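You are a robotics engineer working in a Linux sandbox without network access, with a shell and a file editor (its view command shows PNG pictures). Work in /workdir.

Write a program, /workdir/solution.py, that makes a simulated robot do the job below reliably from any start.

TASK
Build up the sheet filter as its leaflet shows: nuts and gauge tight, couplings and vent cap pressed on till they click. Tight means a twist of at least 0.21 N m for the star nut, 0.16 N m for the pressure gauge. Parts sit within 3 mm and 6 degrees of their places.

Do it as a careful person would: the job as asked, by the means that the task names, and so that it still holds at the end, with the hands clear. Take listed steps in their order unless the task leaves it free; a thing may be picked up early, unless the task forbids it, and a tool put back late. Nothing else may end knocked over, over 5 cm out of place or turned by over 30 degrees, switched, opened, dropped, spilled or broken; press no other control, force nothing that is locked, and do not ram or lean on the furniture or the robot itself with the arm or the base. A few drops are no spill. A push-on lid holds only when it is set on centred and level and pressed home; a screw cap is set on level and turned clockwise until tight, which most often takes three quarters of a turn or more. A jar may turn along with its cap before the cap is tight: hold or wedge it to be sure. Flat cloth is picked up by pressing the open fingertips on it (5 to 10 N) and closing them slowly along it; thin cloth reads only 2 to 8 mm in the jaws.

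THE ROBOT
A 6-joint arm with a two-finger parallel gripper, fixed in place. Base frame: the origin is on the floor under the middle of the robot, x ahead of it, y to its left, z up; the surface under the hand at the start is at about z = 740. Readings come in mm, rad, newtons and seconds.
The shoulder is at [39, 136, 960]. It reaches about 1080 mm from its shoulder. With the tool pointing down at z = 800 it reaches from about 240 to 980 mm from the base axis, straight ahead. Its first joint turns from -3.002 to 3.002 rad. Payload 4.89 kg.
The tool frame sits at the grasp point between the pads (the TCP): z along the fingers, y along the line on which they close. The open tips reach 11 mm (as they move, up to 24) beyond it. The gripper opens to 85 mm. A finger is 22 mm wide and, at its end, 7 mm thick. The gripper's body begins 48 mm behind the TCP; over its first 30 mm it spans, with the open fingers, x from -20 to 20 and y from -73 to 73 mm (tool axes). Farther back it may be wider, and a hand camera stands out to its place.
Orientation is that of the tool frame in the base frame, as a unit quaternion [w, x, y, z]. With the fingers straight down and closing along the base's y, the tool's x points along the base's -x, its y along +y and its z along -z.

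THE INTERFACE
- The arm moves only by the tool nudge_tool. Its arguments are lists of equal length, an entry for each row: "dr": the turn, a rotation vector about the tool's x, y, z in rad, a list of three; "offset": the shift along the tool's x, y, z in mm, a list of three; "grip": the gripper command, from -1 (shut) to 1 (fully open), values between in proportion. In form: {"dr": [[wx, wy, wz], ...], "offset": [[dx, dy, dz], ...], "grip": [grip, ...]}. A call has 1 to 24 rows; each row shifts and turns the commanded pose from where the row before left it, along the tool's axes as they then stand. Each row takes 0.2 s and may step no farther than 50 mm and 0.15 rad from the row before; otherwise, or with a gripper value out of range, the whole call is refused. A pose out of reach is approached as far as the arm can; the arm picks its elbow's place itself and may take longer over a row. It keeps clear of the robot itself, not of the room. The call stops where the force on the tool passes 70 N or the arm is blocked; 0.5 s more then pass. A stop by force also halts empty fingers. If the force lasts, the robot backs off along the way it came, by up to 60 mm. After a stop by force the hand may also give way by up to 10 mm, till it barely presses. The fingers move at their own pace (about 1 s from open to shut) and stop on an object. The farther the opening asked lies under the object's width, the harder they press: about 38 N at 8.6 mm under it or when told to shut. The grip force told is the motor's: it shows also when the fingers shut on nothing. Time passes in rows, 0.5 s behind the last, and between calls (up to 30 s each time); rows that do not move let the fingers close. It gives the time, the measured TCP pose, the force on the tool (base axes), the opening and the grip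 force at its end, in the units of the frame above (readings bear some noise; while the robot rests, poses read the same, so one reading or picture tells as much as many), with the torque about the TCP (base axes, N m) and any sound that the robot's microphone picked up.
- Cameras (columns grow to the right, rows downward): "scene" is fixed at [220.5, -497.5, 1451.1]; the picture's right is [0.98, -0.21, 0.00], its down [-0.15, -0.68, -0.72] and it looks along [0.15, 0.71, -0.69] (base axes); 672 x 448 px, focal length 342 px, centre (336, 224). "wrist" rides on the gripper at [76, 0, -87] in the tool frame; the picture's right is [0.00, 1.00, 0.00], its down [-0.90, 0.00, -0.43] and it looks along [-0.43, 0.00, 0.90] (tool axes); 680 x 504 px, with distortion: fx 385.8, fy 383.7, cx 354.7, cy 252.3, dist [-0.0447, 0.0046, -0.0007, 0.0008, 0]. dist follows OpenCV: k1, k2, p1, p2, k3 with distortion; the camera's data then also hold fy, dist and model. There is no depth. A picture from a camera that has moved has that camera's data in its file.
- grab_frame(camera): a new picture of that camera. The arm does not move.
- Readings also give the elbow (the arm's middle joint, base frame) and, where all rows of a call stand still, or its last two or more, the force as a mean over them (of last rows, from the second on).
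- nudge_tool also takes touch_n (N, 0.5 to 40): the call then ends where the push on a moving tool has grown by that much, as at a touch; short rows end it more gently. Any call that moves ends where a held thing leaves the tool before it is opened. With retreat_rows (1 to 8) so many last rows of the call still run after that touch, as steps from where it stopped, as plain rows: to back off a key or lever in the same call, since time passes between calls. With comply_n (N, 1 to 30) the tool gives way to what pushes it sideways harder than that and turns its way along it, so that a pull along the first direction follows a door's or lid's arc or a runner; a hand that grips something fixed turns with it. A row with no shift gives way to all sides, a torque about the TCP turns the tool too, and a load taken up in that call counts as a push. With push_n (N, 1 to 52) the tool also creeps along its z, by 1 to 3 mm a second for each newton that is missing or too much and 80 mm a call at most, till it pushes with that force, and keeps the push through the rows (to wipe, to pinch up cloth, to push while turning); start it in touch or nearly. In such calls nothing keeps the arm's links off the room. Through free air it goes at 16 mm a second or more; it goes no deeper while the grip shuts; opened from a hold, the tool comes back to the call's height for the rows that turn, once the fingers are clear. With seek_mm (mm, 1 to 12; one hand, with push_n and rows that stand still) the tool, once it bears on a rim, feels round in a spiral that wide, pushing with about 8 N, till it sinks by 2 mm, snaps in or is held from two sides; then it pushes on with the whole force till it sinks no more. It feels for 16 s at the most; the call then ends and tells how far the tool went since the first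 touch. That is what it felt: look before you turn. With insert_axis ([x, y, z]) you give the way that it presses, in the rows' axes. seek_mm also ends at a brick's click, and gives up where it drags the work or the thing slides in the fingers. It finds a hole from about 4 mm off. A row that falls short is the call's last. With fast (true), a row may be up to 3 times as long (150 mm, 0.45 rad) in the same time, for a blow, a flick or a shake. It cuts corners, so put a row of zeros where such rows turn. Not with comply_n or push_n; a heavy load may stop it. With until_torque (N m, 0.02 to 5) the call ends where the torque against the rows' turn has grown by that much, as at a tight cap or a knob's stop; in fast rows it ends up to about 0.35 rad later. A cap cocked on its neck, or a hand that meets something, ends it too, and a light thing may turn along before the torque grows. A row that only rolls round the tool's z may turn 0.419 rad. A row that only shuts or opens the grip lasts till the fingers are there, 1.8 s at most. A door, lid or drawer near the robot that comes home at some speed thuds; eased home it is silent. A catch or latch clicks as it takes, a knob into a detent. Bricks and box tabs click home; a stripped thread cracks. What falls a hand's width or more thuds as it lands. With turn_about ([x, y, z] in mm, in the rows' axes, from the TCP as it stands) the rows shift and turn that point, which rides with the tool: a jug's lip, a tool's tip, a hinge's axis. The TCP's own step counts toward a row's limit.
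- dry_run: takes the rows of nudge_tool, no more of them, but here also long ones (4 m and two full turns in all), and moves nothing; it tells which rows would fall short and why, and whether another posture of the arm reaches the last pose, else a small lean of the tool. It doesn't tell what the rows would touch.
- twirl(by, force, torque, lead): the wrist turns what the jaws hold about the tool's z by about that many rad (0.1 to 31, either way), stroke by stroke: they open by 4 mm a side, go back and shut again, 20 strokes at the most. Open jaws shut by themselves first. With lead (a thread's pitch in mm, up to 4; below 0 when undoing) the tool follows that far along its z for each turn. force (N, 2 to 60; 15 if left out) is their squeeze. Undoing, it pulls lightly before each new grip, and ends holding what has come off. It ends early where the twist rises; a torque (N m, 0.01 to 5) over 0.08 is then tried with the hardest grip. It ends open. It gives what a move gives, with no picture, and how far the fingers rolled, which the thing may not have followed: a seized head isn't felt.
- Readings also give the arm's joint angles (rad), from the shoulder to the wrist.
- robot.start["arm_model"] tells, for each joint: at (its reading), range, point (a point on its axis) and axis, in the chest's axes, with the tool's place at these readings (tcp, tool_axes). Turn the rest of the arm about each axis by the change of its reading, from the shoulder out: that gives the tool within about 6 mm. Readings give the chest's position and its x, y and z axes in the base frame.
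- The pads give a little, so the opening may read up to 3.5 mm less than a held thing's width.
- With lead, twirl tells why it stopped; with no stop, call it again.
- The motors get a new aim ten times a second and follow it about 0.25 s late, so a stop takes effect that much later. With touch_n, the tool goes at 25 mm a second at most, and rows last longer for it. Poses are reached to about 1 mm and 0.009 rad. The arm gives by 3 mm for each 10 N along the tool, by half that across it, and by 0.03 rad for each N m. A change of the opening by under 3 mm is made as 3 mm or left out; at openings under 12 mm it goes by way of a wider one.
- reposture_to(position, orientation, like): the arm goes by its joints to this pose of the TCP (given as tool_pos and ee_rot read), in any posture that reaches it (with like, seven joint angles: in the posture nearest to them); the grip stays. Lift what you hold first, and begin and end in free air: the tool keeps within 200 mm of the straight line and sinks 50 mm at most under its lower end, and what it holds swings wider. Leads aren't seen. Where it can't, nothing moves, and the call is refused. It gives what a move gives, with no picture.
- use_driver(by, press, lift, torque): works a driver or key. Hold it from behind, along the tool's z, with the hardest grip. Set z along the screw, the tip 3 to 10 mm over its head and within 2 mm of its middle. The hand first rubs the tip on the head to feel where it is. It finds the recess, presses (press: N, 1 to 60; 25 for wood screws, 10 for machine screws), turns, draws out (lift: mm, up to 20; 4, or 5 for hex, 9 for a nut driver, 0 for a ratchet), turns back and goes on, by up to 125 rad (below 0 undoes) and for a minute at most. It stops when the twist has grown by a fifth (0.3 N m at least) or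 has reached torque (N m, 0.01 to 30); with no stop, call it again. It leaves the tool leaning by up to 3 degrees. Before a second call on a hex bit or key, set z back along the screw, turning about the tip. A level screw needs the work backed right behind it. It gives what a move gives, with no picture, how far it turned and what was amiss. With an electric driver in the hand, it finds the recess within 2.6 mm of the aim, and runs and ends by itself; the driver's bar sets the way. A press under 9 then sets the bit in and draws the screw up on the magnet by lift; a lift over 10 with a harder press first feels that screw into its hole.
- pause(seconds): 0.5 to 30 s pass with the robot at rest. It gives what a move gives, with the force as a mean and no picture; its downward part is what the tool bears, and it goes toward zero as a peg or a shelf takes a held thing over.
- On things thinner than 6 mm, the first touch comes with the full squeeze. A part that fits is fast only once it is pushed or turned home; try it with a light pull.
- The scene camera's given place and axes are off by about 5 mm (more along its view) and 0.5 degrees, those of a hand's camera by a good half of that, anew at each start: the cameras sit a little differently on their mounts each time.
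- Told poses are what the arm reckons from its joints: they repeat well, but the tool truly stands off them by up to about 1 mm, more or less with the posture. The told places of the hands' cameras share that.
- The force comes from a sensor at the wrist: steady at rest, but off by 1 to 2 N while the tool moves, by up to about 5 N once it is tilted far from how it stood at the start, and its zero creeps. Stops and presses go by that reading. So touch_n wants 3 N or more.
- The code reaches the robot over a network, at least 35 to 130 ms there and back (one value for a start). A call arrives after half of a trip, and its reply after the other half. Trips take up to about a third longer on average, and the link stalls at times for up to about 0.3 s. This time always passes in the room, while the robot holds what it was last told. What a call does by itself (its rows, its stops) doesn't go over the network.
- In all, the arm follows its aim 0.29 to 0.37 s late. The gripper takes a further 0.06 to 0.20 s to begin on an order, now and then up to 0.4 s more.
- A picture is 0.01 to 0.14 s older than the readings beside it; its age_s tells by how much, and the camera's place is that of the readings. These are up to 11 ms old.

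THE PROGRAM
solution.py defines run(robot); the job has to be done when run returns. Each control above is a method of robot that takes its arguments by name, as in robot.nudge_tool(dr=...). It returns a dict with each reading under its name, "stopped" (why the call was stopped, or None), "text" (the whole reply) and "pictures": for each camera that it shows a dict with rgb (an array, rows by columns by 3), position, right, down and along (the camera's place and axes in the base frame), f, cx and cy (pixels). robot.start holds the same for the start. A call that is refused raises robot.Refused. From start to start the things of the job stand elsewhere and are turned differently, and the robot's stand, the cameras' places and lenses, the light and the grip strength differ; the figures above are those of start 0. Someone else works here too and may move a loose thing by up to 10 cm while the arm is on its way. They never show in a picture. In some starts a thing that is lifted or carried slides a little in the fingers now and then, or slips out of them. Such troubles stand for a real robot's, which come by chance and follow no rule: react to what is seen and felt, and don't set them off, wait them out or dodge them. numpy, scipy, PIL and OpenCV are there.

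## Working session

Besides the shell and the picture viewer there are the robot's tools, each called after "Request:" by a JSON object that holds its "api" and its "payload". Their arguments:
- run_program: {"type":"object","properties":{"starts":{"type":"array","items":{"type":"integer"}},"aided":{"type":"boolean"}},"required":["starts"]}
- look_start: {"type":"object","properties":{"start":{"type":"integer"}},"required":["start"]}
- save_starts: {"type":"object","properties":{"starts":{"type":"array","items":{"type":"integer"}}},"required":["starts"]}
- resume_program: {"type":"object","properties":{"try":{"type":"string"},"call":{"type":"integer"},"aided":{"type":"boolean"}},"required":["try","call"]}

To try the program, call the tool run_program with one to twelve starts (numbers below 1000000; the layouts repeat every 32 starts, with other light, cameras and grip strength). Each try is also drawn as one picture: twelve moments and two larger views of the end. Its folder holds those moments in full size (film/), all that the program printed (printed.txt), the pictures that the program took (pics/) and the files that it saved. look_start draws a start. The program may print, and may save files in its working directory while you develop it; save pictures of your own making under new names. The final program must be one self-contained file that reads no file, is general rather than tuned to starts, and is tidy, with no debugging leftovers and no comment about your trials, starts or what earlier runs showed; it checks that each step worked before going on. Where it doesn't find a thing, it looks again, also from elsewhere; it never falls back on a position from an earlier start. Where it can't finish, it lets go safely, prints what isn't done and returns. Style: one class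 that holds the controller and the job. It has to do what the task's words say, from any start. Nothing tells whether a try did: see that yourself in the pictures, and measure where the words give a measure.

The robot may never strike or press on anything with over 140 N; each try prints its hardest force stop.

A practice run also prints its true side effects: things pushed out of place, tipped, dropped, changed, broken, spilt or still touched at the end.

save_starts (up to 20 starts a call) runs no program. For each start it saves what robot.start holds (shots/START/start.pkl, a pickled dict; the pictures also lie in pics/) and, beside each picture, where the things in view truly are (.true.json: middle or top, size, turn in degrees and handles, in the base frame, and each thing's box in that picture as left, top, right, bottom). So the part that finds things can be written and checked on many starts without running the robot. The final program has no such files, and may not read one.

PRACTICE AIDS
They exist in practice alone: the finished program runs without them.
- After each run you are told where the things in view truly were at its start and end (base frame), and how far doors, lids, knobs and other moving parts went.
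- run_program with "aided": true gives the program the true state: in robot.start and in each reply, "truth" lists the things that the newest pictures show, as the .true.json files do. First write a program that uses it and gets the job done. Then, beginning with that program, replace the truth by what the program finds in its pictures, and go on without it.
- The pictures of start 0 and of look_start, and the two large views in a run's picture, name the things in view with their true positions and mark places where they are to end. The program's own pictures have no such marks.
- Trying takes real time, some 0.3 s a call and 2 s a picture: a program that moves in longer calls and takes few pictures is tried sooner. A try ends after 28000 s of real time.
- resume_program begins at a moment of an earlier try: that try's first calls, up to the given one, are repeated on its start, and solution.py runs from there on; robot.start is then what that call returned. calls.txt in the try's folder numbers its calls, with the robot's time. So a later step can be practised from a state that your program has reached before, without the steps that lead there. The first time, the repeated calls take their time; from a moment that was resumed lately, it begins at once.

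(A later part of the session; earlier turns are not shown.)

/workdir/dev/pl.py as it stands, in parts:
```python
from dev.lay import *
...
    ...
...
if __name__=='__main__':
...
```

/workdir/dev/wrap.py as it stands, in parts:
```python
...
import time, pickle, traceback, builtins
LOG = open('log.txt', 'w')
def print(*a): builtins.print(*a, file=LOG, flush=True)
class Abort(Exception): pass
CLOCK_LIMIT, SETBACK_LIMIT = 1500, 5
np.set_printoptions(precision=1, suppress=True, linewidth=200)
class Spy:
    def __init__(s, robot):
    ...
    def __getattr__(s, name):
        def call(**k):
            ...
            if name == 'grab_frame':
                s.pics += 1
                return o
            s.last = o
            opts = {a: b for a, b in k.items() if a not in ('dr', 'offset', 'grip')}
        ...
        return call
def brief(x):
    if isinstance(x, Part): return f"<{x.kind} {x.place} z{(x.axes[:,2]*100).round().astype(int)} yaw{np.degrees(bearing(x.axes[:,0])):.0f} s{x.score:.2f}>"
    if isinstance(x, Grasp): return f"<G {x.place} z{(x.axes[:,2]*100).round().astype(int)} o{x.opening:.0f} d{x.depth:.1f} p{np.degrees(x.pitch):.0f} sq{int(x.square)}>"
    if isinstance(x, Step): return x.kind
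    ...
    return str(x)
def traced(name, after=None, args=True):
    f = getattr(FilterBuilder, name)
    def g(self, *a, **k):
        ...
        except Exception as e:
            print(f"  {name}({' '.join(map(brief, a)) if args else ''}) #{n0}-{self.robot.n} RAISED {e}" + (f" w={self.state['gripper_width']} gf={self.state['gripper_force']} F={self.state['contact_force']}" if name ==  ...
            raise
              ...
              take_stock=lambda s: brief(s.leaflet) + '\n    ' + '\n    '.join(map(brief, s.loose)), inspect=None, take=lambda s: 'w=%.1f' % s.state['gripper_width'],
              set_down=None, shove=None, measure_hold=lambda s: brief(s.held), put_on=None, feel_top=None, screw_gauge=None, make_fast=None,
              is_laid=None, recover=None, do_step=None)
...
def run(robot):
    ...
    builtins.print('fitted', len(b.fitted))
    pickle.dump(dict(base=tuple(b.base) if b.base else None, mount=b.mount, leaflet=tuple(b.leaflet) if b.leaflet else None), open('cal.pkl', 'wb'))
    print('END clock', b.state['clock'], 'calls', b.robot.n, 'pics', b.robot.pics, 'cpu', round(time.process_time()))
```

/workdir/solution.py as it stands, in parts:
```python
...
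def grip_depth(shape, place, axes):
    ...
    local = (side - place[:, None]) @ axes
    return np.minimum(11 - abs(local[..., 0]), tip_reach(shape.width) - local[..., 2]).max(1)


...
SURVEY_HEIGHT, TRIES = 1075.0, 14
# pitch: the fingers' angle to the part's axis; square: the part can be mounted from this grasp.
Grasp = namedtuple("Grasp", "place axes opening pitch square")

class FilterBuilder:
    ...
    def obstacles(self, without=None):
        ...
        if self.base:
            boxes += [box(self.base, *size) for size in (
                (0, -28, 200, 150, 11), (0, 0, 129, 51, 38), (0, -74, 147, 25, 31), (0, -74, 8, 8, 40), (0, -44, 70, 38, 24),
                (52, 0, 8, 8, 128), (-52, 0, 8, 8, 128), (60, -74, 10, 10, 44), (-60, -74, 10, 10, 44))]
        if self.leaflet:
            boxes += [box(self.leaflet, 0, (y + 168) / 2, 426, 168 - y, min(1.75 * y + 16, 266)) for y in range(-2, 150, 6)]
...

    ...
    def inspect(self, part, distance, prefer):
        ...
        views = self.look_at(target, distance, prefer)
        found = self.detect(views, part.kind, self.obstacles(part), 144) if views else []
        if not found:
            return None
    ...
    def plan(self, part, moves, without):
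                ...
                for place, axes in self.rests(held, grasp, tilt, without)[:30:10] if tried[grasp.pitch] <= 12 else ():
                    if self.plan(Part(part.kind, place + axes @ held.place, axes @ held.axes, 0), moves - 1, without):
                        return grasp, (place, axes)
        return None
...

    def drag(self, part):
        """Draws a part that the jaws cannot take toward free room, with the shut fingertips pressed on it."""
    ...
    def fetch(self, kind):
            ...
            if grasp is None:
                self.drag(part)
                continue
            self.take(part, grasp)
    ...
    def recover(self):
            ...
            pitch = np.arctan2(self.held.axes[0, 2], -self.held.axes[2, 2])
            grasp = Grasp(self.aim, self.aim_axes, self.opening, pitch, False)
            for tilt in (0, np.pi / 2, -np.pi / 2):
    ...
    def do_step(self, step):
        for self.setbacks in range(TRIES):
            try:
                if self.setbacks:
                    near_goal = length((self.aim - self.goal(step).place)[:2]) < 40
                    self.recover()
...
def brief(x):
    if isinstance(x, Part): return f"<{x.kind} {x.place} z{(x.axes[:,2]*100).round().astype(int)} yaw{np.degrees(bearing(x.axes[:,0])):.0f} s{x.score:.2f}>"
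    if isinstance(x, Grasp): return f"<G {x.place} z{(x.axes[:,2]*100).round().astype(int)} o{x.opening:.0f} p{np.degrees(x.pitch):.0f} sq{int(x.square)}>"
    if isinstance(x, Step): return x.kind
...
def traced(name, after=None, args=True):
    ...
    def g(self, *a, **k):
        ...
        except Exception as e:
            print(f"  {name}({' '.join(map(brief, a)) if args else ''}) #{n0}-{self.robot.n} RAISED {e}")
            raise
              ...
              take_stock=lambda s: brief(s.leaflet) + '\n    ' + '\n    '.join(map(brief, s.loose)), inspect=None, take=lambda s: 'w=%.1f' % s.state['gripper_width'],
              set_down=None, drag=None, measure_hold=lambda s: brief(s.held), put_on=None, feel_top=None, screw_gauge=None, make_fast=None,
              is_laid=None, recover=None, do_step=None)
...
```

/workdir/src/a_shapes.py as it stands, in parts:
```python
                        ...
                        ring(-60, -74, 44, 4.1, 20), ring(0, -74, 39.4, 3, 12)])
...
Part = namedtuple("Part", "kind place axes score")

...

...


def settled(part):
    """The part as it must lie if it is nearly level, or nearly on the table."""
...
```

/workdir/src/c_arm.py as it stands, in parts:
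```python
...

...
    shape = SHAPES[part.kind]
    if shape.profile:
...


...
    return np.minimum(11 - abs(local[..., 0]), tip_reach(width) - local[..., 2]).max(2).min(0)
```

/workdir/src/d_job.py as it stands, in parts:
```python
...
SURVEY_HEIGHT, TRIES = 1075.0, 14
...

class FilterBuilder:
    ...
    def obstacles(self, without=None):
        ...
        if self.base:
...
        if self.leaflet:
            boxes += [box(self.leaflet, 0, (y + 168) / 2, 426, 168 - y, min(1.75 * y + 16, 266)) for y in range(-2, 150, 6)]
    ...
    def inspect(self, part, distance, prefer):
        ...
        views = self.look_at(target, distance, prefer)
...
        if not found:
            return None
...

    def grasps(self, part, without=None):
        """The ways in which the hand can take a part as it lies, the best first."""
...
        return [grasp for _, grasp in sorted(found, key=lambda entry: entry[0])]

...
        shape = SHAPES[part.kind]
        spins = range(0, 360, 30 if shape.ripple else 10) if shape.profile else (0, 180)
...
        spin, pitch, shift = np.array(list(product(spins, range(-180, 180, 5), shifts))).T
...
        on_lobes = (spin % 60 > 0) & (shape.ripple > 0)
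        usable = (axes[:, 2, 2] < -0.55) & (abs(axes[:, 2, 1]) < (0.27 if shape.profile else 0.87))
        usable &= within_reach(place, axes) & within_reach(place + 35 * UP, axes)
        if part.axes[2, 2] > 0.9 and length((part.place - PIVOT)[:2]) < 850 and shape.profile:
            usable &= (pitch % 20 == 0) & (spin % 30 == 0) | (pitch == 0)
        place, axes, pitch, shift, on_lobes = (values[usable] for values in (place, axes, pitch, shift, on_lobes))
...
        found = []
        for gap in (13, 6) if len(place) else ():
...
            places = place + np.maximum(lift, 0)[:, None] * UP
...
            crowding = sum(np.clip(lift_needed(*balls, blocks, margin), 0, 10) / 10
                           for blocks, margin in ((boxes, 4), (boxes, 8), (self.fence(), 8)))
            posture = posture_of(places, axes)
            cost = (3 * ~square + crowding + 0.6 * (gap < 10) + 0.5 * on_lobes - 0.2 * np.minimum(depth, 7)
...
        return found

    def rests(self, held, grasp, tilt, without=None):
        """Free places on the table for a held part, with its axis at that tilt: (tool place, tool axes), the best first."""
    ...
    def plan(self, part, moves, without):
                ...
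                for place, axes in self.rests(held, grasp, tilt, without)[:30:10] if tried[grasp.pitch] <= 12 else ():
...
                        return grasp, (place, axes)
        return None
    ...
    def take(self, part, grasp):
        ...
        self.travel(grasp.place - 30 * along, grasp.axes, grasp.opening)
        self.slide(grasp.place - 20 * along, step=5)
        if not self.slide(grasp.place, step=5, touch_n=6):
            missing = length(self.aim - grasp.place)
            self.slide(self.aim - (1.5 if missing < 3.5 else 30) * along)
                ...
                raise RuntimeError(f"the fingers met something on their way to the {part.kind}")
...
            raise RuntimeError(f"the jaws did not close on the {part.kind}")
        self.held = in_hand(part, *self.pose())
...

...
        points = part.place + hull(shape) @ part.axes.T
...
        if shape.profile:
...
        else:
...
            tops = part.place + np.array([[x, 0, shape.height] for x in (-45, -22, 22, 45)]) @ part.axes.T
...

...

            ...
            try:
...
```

View /workdir/dev/o.png

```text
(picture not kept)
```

```bash
cd /workdir && export OMP_NUM_THREADS=1 OPENBLAS_NUM_THREADS=1; grep -n "def shade\|def shove\|def drag\|def grasps\|Grasp = " src/*.py; cat > dev/t.py <<'EOF'
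from dev.ed import *
sub(J,'''            boxes += [box(self.base, *size) for size in (
                (0, -28, 200, 150, 11), (0, 0, 129, 51, 38), (0, -74, 147, 25, 31), (0, -74, 8, 8, 40), (0, -44, 70, 38, 24),
                (52, 0, 8, 8, 128), (-52, 0, 8, 8, 128), (60, -74, 10, 10, 44), (-60, -74, 10, 10, 44))]
''','''            boxes += [box(self.base, *size) for size in BASE_BLOCKS]
''')
sub(A,'''Part = namedtuple("Part"''','''BASE_BLOCKS = [(0, -28, 199, 149, 7.5), (0, 0, 129, 51, 38), (0, -74, 147, 25, 31), (0, -74, 8, 8, 40)] + [
    (side * x, *rest) for side in (1, -1) for x, *rest in (
        (52, 0, 8, 8, 128), (60, -74, 10, 10, 44), (42, -44, 7, 38, 20), (88, 34, 12, 12, 11), (88, -90, 12, 12, 11))]
Part = namedtuple("Part"''')
sub(J,'''# pitch: the fingers' angle to the part's axis; square: the part can be mounted from this grasp.
Grasp = namedtuple("Grasp", "place axes opening pitch square")''','''# width: the part's between the jaws; depth: how far it lies within the pads; pitch: the fingers' angle to the part's
# axis; square: the part can be mounted from this grasp.
Grasp = namedtuple("Grasp", "place axes opening width depth pitch square")''')
between(C,'def grip_depth','    return np.minimum(11 - abs','''def holds_of(part):
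    """Where the jaws can close on a part, the usual place first: the middle and width there, the hand's roll about the
    part's x, how far the tips go past the middle, and the points of each side that the pads can meet."""
    shape = SHAPES[part.kind]
    if shape.profile:
        lows = [0] + [top for _, top in shape.profile]
        sides = [np.linspace(low, top, 12)[None, :, None] * UP for low, top in zip(lows, lows[1:])]
        usual = np.searchsorted(lows, shape.grip) - 1
        holds = [(shape.grip * UP, shape.width, 0, shape.bite, sides[usual])]
        return holds + [((lows[-1] - 6) * UP, 2 * shape.profile[-1][0], 0, shape.bite, sides[-1])] * (usual < len(sides) - 1)
    sides = np.array(list(product(np.linspace(-60, 60, 31), (-26, 26), np.linspace(0, shape.height, 4))))
    sides, slope = np.array([sides[sides[:, 1] == y] for y in (-26, 26)]), np.arctan2(part.axes[2, 1], part.axes[2, 2])
    rolls = [0] + [roll for roll in (-slope / 3, -slope / 1.5, -slope) if 0.05 < abs(roll) < 0.6]
    return [(shape.grip * UP, shape.width * np.cos(roll) + shape.height * abs(np.sin(roll)), roll,
             shape.bite + 26 * abs(np.sin(roll)), sides) for roll in rolls]


def grip_depth(sides, width, place, axes):
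    """How deep the sides of a part lie within the pads, for tool poses in the part's frame."""
    local = (sides[:, None] - place[:, None]) @ axes
''')
sub(C,'tip_reach(shape.width) - local[..., 2]).max(1)','tip_reach(width) - local[..., 2]).max(2).min(0)')
between(J,'    def grasps(','    def rests(','''    def grasps(self, part, without=None):
        """The ways in which the hand can take a part as it lies, the best first."""
        boxes, found = self.obstacles(without or part), []
        for k, hold in enumerate(holds_of(part)):
            found += self.grasps_at(part, boxes, k == 0, *hold)
        return [grasp for _, grasp in sorted(found, key=lambda entry: entry[0])]

    def grasps_at(self, part, boxes, usual, middle, width, roll, bite, sides):
        """The free grasps at one of a part's holds, each with its cost."""
        shape = SHAPES[part.kind]
        spins = range(0, 360, 30 if shape.ripple else 10) if shape.profile else (0, 180)
        shifts = (0, 4, -4, 8, -8) if shape.profile else (0, 20, -20, 40, -40, 55, -55)
        spin, pitch, shift = np.array(list(product(spins, range(-180, 180, 5), shifts))).T
        axes = part.axes @ turn([roll, 0, 0]) @ hand_axes(np.radians(spin), np.radians(pitch))
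        across = heading(bearing(axes[..., 1]) + np.pi / 2) if shape.profile else part.axes[:, 0]
        place = part.place + part.axes @ middle + axes[..., 2] * (bite - tip_reach(width)) + shift[:, None] * across
        on_lobes = (spin % 60 > 0) & (shape.ripple > 0)
        usable = (axes[:, 2, 2] < -0.55) & (abs(axes[:, 2, 1]) < (0.27 if shape.profile else 0.87))
        usable &= within_reach(place, axes) & within_reach(place + 35 * UP, axes)
        if part.axes[2, 2] > 0.9 and length((part.place - PIVOT)[:2]) < 850 and shape.profile:
            usable &= (pitch % 20 == 0) & (spin % 30 == 0) | (pitch == 0)
        place, axes, pitch, shift, on_lobes = (values[usable] for values in (place, axes, pitch, shift, on_lobes))
        square = (pitch == 0) & (shift == 0) & ~on_lobes & usual
        found = []
        for gap in (13, 6) if len(place) else ():
            lift = np.max([lift_needed(*robot_balls(place, axes, width + more), boxes, 0.8) for more in (gap, 0)], 0)
            places = place + np.maximum(lift, 0)[:, None] * UP
            depth = grip_depth(sides, width, (places - part.place) @ part.axes, part.axes.T @ axes)
            balls = robot_balls(places + 8 * UP, axes, width + gap)
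            crowding = sum(np.clip(lift_needed(*balls, blocks, margin), 0, 10) / 10
                           for blocks, margin in ((boxes, 4), (boxes, 8), (self.fence(), 8)))
            posture = posture_of(places, axes)
            cost = (3 * ~square + crowding + 0.6 * (gap < 10) + 0.5 * on_lobes - 0.2 * np.minimum(depth, 7)
                    + 0.005 * abs(shift) + 2 * (1 + axes[:, 2, 2]) + 6 * abs(axes[:, 2, 1]) * ~square
                    + 0.1 * abs(posture.roll) + ramp(np.hypot(posture.distance, posture.height), 790, STRETCH)
                    + 5 * (width < 10) + 0.5 * self.setbacks * self.chance.random(len(place)))
            found += [(cost[k], Grasp(places[k], axes[k], width + gap, width, depth[k], np.radians(pitch[k]), square[k]))
                      for k in np.flatnonzero((depth > 2.2) & (lift < shape.grip + bite + 2.5))]
        return found

''')
sub(J,'''                    if self.plan(Part(part.kind, place + axes @ held.place, axes @ held.axes, 0), moves - 1, without):
''','''                    laid = Part(part.kind, place + axes @ held.place, axes @ held.axes, 0)
                    if self.plan(laid if tilt else levelled(laid), moves - 1, without):
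''')
sub(A,'''def settled(part):''','''def levelled(part):
    """The part set level on the table."""
    return part._replace(place=np.array([*part.place[:2], TABLE]), axes=turn(UP * bearing(part.axes[:, 0])))


def settled(part):''')
sub(J,'''        self.set_jaws(shape.width - shape.squeeze)
        if self.state["gripper_force"] < 5 or abs(self.state["gripper_width"] - shape.width) > 4.5:
''','''        self.set_jaws(max(grasp.width - shape.squeeze, 0))
        if self.state["gripper_force"] < 5 or abs(self.state["gripper_width"] - grasp.width) > 4.5:
''')
sub(J,'''        self.slide(grasp.place - 20 * along, step=5)
        if not self.slide(grasp.place, step=5, touch_n=6):
''','''        self.slide(grasp.place - 20 * along, step=5)
        if not self.slide(grasp.place, step=5, touch_n=6):
''')
sub(J,"Grasp(self.aim, self.aim_axes, self.opening, pitch, False)","Grasp(self.aim, self.aim_axes, self.opening, self.opening, 0, pitch, False)")
between(J,'    def drag(','    def fetch(','''    def shoves(self, part, pull, boxes):
        """Tool poses from which the shut fingertips can move a part by pull, either from behind it or pressed on its
        top: (cost, place, axes, run-up) of the best."""
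        shape, way = SHAPES[part.kind], pull / length(pull)
        points = part.place + hull(shape) @ part.axes.T
        middle = points.mean(0)
        if shape.profile:
            backs, tops = [middle + way * ((points - middle) @ way).min()], [[*middle_of(part)[:2], points[:, 2].max()]]
        else:
            edges = np.array([(65, 0), (-65, 0), *product((-45, 0, 45), (-26, 26))]) @ part.axes[:, :2].T
            outward = np.array([(1, 0), (-1, 0)] + [(0, -1), (0, 1)] * 3) @ part.axes[:, :2].T
            backs = (middle + edges)[heading(bearing(outward)) @ way < -0.7]
            tops = part.place + np.array([[x, 0, shape.height] for x in (-45, -22, 22, 45)]) @ part.axes.T
        yaw, tilt = np.radians(list(product(range(0, 360, 15), range(-50, 51, 10)))).T
        axes = hand_axes(yaw + bearing(way), tilt)
        tips = 11 * np.sign(tilt)[:, None] * axes[..., 0] - tip_reach(0) * axes[..., 2]
        options = [(np.inf, None, None, 0)]
        for point, run_up in [*product(backs, (14, 21, 30)), *product(np.array(tops), (0,))]:
            places = (np.array([*point[:2], TABLE]) if run_up else point) - run_up * way + tips
            free = within_reach(places, axes) & within_reach(places + 30 * UP, axes) & within_reach(places + pull, axes)
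            if not free.any():
                continue
            places, turns = places[free], axes[free]
            lift = np.max([lift_needed(*robot_balls(places + share * (pull + run_up * way), turns, 0),
                                       boxes + part_boxes(part) * (share == 0 < run_up), 1) for share in (0, 0.3, 0.6, 1)], 0)
            room = points[length((points - point)[:, :2]) < 18, 2].max() - TABLE - 2.4 if run_up else 1.5
            cost = ((25 * abs(tilt) + 12 * abs(np.sin(2 * yaw)))[free] + 0.3 * abs(np.cross(way, point - middle)[2])
                    + (0.5 * run_up + lift if run_up else 60) + 5 * self.setbacks * self.chance.random(len(lift)))
            k = np.argmin(cost + 1e3 * (lift > room))
            options += [(cost[k], places[k] + max(lift[k], 0) * UP, turns[k], run_up)] * int(lift[k] <= room)
        return min(options, key=lambda option: option[0])

    def shove(self, part):
        """Moves a part that the jaws cannot take toward free room."""
        boxes, points = self.obstacles(part), part.place + hull(SHAPES[part.kind]) @ part.axes.T
        pulls = np.vstack([reach * heading(np.radians(np.arange(0, 360, 15))) for reach in (40, 75, 110)])
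        swept = points + np.linspace(0.2, 1, 6)[:, None, None, None] * pulls[:, None] + 7 * UP
        room = np.min([gap_to((part.place + pulls)[:, :2], block) - 0.6 * (block[-1] - TABLE) for block in boxes], 0)
        cost = (np.maximum(length((part.place + pulls - PIVOT)[:, :2]), 830) - np.minimum(room, 50) + 0.1 * length(pulls)
                + 10 * np.clip(lift_needed(swept, 0, boxes + self.fence(), 6), 0, 12).mean(0)
                + 15 * self.setbacks * self.chance.random(len(pulls)))
        least, best = np.inf, None
        for k in np.argsort(cost)[:30]:
            if cost[k] + 15 < least:
                effort, *move = self.shoves(part, pulls[k], boxes)
                if cost[k] + effort < least:
                    least, best = cost[k] + effort, (pulls[k], *move)
        if best is None:
            raise RuntimeError(f"the {part.kind} is out of the hand's reach")
        pull, place, axes, run_up = best
        self.travel(place + 20 * UP, axes, 0)
        if not self.slide(place - (0 if run_up else 6) * UP, step=3, touch_n=4) and run_up:
            self.slide(self.aim + UP)
        if run_up:
            self.slide(self.aim + pull * (1 + (run_up - 8) / length(pull)), step=5, touch_n=15)
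        else:
            self.slide(self.aim + pull, step=6, push_n=8, insert_axis=(-self.aim_axes[2]).tolist())
        self.slide(self.aim - 3 * pull / length(pull) + 25 * UP)
        self.forget(part)
        self.loose.append(part._replace(place=part.place + 0.7 * pull, score=np.inf))

''')
sub(J,'''                self.drag(part)
''','''                self.shove(part)
                self.setbacks += 1
''')
sub(J,'''        for self.setbacks in range(TRIES):
            try:
                if self.setbacks:
''','''        for attempt in range(TRIES):
            self.setbacks = attempt
            try:
                if attempt:
''')
sub(J,'''        found = self.detect(views, part.kind, self.obstacles(part), 144) if views else []
''','''        known = [middle_of(other) for other in self.loose + self.fitted if other is not part and other.kind == part.kind]
        found = [seen for seen in (self.detect(views, part.kind, self.obstacles(part), 144) if views else ())
                 if all(length(middle_of(seen) - other) > 8 for other in known)]
''')
W='dev/wrap.py'
sub(W,"drag=None","shove=None")
sub(W,'''RAISED {e}")''','''RAISED {e}" + (f" w={self.state['gripper_width']} gf={self.state['gripper_force']} F={self.state['contact_force']}" if name == 'take' else ''))''')
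sub(W,"o{x.opening:.0f} p","o{x.opening:.0f} d{x.depth:.1f} p")
EOF
python -m dev.t && cat > dev/t.py <<'EOF'
from dev.lay import *
exec(open('dev/wrap.py').read().split('def traced')[0].split('class Spy')[0].replace("LOG = open('log.txt', 'w')",'LOG=sys.stdout')+'def brief'+open('dev/wrap.py').read().split('def brief')[1].split('def traced')[0])
def mk(run,s,nfit):
    c=pickle.load(open(f'runs/{run}/cal.pkl','rb'));b,parts=layout(s);b.base=Part(*c['base']);stock(b,parts);b.leaflet=Part(*c['leaflet'])
    b.fitted=[b.goal(x) for x in STEPS[:nfit]];b.loose=[p for p in b.loose if SHAPES[p.kind].profile or p.kind=='cover'];return b
def P(kind,pl,z,yaw):
    z=np.array(z,float)/length(np.array(z,float));x=heading(np.radians(yaw));x=x-UP*(x@z)/z[2] if abs(z[2])>.3 else np.cross(z,UP);x/=length(x)
    return Part(kind,np.array(pl,float),np.column_stack([x,np.cross(z,x),z]),1)
def tryit(b,p):
    b.loose.append(p);t=time.time()
    pl=next(filter(None,(b.plan(p,m,p) for m in range(3 if SHAPES[p.kind].profile else 2))),None)
    print(brief(p),brief(pl),round(time.time()-t,1));t=time.time();b.robot.log=[]
    try:b.shove(p);print('   shove',brief(b.loose[-1]),[((l[0]-b.base.place)@b.base.axes).round() for l in b.robot.log[-3:]],b.robot.log[-1][1][:,2],round(time.time()-t,1))
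    except RuntimeError as e:print(e)
    b.loose.pop()
if __name__=='__main__':
  b=mk('028_start12',12,6)
  for p in (P('sheet',[571.5,418.3,747.5],[21,19,96],132),P('sheet',[576.9,440.9,740],[0,0,1],135),P('sheet',[600,390,747.5],[21,19,96],132)):tryit(b,p)
  b=mk('028_start26',26,7);b.loose=[p for p in b.loose if p.kind!='cover'];tryit(b,P('cover',[1051.5,299,740],[0,0,1],139))
  b=mk('028_start29',29,14);b.loose=[];tryit(b,P('blue coupling',[623.2,-864.5,750.3],[-77,64,0],0))
EOF
cp dev/t.py dev/pl.py; python -m dev.t
```

```text
src/b_vision.py:25:def shade(view, tint):
src/d_job.py:18:Grasp = namedtuple("Grasp", "place axes opening pitch square")
src/d_job.py:316:    def grasps(self, part, without=None):
src/d_job.py:414:    def drag(self, part):
<sheet [571.5 418.3 747.5] z[21 19 96] yaw132 s1.00> None 3.7
   shove <sheet [617.  444.6 747.5] z[21 19 96] yaw132 sinf> [array([-73.,  93.,  37.]), array([-71.,  98.,  37.]), array([-72.,  95.,  62.])] [ 0.  0. -1.] 13.7
<sheet [576.9 440.9 740. ] z[  0   0 100] yaw135 s1.00> None 1.0
   shove <sheet [601.1 454.9 740. ] z[  0   0 100] yaw135 sinf> [array([-99.,  77.,  27.]), array([-98.,  82.,  27.]), array([-98.,  79.,  52.])] [-0.1  0.2 -1. ] 17.3
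<sheet [600.  390.  747.5] z[21 19 96] yaw132 s1.00> None 3.1
   shove <sheet [580.1 464.4 747.5] z[21 19 96] yaw132 sinf> [array([-22., 101.,  33.]), array([-26., 103.,  33.]), array([-23., 102.,  58.])] [-0.  0. -1.] 27.9
<cover [1051.5  299.   740. ] z[  0   0 100] yaw139 s1.00> None 0.0
   shove <cover [984.8 260.5 740. ] z[  0   0 100] yaw139 sinf> [array([251., 132.,  25.]), array([249., 127.,  25.]), array([250., 130.,  50.])] [ 0.7  0.4 -0.6] 1.1Traceback (most recent call last):
  File "<frozen runpy>", line 203, in _run_module_as_main
  File "<frozen runpy>", line 88, in _run_code
  File "/workdir/dev/t.py", line 20, in <module>
    b=mk('028_start29',29,14);b.loose=[];tryit(b,P('blue coupling',[623.2,-864.5,750.3],[-77,64,0],0))
                                         ~~~~~^^^^^^^^^^^^^^^^^^^^^^^^^^^^^^^^^^^^^^^^^^^^^^^^^^^^^^^^
  File "/workdir/dev/t.py", line 11, in tryit
    pl=next(filter(None,(b.plan(p,m,p) for m in range(3 if SHAPES[p.kind].profile else 2))),None)
  File "/workdir/dev/t.py", line 11, in <genexpr>
    pl=next(filter(None,(b.plan(p,m,p) for m in range(3 if SHAPES[p.kind].profile else 2))),None)
                         ~~~~~~^^^^^^^
  File "src/d_job.py", line 382, in plan
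    for grasp in self.grasps(part, without):
                 ~~~~~~~~~~~^^^^^^^^^^^^^^^
  File "src/d_job.py", line 320, in grasps
    for k, hold in enumerate(holds_of(part)):
                             ~~~~~~~~^^^^^^
  File "src/c_arm.py", line 147, in holds_of
    return holds + [((lows[-1] - 6) * UP, 2 * shape.profile[-1][0], 0, shape.bite, sides[-1])] * (usual < len(sides) - 1)
                   ~~~~~~~~~~~~~~~~~~~~~~~~~~~~~~~~~~~~~~~~~~~~~~~~~~~~~~~~~~~~~~~~~~~~~~~~~~~~^~~~~~~~~~~~~~~~~~~~~~~~~~
TypeError: can't multiply sequence by non-int of type 'numpy.bool'
```

```bash
cd /workdir && export OMP_NUM_THREADS=1 OPENBLAS_NUM_THREADS=1; sed -i 's/\* (usual < len(sides) - 1)/* int(usual < len(sides) - 1)/' src/c_arm.py; python -m dev.t | tail -2; grep -h -B3 "put_on(nut)\|put_on(gauge)" runs/028_start26/log.txt | grep "push_n\|measure_hold" | cut -c1-130; grep -h "measure_hold.*nut\|measure_hold.*gauge" runs/028_start26/log.txt | cut -c1-130
cat > dev/inject.py <<'EOF'


# ======== practice only: lets parts fall near the filter to exercise the recovery
CLOCK_LIMIT, SETBACK_LIMIT = 2300, 99
TRIES = 5
RNG = None
STEPS = [s._replace(finish='lay', seat=122) if s.kind == 'nut' else s._replace(finish='lay', seat=35) if s.kind == 'gauge' else s for s in STEPS]
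_put_on, _follow, _do_step = FilterBuilder.put_on, FilterBuilder.follow, FilterBuilder.do_step
def put_on(self, step):
    global RNG
    RNG = RNG or np.random.default_rng(int(abs(self.mount[0]) * 1e6))
    self.armed = self.drops == 0
    try: _put_on(self, step)
    finally: self.armed = False
def follow(self, poses, step=40.0, **options):
    if getattr(self, 'armed', False) and self.held and len(poses) > 2:
        self.armed = False; self.drops += 1
        local = (np.array([p for p, _ in poses]) - self.base.place) @ self.base.axes
        near = np.flatnonzero(length(np.maximum(abs(local[:, :2] - [0, -28]) - [100, 75], 0)) < (50 if not SHAPES[self.held.kind].profile else 25))
        k = int(RNG.choice(near))
        _follow(self, poses[:max(k - 1, 1)], step)
        kind, width = self.held.kind, SHAPES[self.held.kind].width
        self.opening = width + 4
        print(f'DROP {kind} at {local[k].round()}')
        try: _follow(self, poses[max(k - 1, 1):k + 2] or poses[-1:], step)
        finally: self.opening = width
        self.set_jaws(width + 4)
    return _follow(self, poses, step, **options)
def do_step(self, step):
    self.drops = 0; t = self.state['clock']
    try:
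        _do_step(self, step); print(f'STEP {step.kind} ok {self.state["clock"] - t:.0f}s')
    except RuntimeError as e:
        print(f'STEP {step.kind} FAILED {self.state["clock"] - t:.0f}s')
        with suppress(RuntimeError): self.recover()
        self.fitted.append(self.goal(step))
        self.loose = [p for p in self.loose if p.kind != step.kind or p.score < np.inf]
FilterBuilder.put_on, FilterBuilder.follow, FilterBuilder.do_step = put_on, follow, do_step
EOF
cat > dev/t.py <<'EOF'
from dev.ed import *
W='dev/wrap.py'
sub(W,'''                s.pics += 1
''','''                s.pics += 1
                TRUTH.append(o.get('truth'))
''')
sub(W,"class Abort","TRUTH = []\nclass Abort")
sub(W,"mount=b.mount,","mount=b.mount, truth=TRUTH,")
sub(W,"= 1500, 5","= 2600, 9")
EOF
python -m dev.t; cat > mk.sh <<'EOF'
# mk.sh -> development build with tracing;  mk.sh inject -> with practice drops;  mk.sh final -> clean build
case "$1" in final) X="";; inject) X="dev/wrap.py dev/inject.py";; *) X="dev/wrap.py";; esac
cat src/[a-z]_*.py $X > solution.py
python -c "import ast;ast.parse(open('solution.py').read())" && wc solution.py
EOF
sh mk.sh inject; cat > dev/t.py <<'EOF'
from dev.lay import *
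import resource
V,B,c=runviews('028_start29',0,22)
b=FilterBuilder(R());b.base=B
b.take_stock(V,40)
print('rss2',resource.getrusage(0).ru_maxrss//1024,[p.kind[0] for p in b.loose])
EOF
python -m dev.t
```

```text
<blue coupling [ 623.2 -864.5  750.3] z[-77  64   0] yaw50 s1.00> None 1.6
the blue coupling is out of the hand's reach
  measure_hold() #249-250 pic64-65 t=576 cpu=0.1 ->  <nut [-1.  -0.6 31.9] z[   0    0 -100] yaw1 sinf>
      #253 nudge_tool {'push_n': 9, 'seek_mm': 4} p=[740.2 312.4 891.5] F=[1.9 1.6 1.4] w=28.1 gf=42.3 stopped in row 3: it sank a
  measure_hold() #271-272 pic67-68 t=797 cpu=0.1 ->  <nut [-1.6 -0.7 30.8] z[   0    0 -100] yaw-0 s0.58>
      #275 nudge_tool {'push_n': 9, 'seek_mm': 4} p=[666.  386.8 891.7] F=[2.1 0.8 1.3] w=27.6 gf=42.1 stopped in row 3: it sank a
  measure_hold() #294-295 pic70-71 t=1026 cpu=0.1 ->  <gauge [-0.9 -0.4 41.4] z[   0    0 -100] yaw6 s0.78>
      #298 nudge_tool {'push_n': 9, 'seek_mm': 4} p=[651.  296.2 814.7] F=[1.6 0.4 1.6] w=35.6 gf=42.5 stopped in row 3: it sank a
  measure_hold() #249-250 pic64-65 t=576 cpu=0.1 ->  <nut [-1.  -0.6 31.9] z[   0    0 -100] yaw1 sinf>
  measure_hold() #271-272 pic67-68 t=797 cpu=0.1 ->  <nut [-1.6 -0.7 30.8] z[   0    0 -100] yaw-0 s0.58>
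  measure_hold() #294-295 pic70-71 t=1026 cpu=0.1 ->  <gauge [-0.9 -0.4 41.4] z[   0    0 -100] yaw6 s0.78>
 1380  9593 75704 solution.py
rss2 348 ['s', 's', 's', 's', 'b', 'b', 'r', 'c', 'c', 'c', 'n', 'n', 'g', 'v', 'b', 'r']
```

```bash
cd /workdir && sed -i "s/seat=122/seat=120/; s/seat=35/seat=33.5/" dev/inject.py && sh mk.sh inject
```

```text
 1380  9593 75706 solution.py
```

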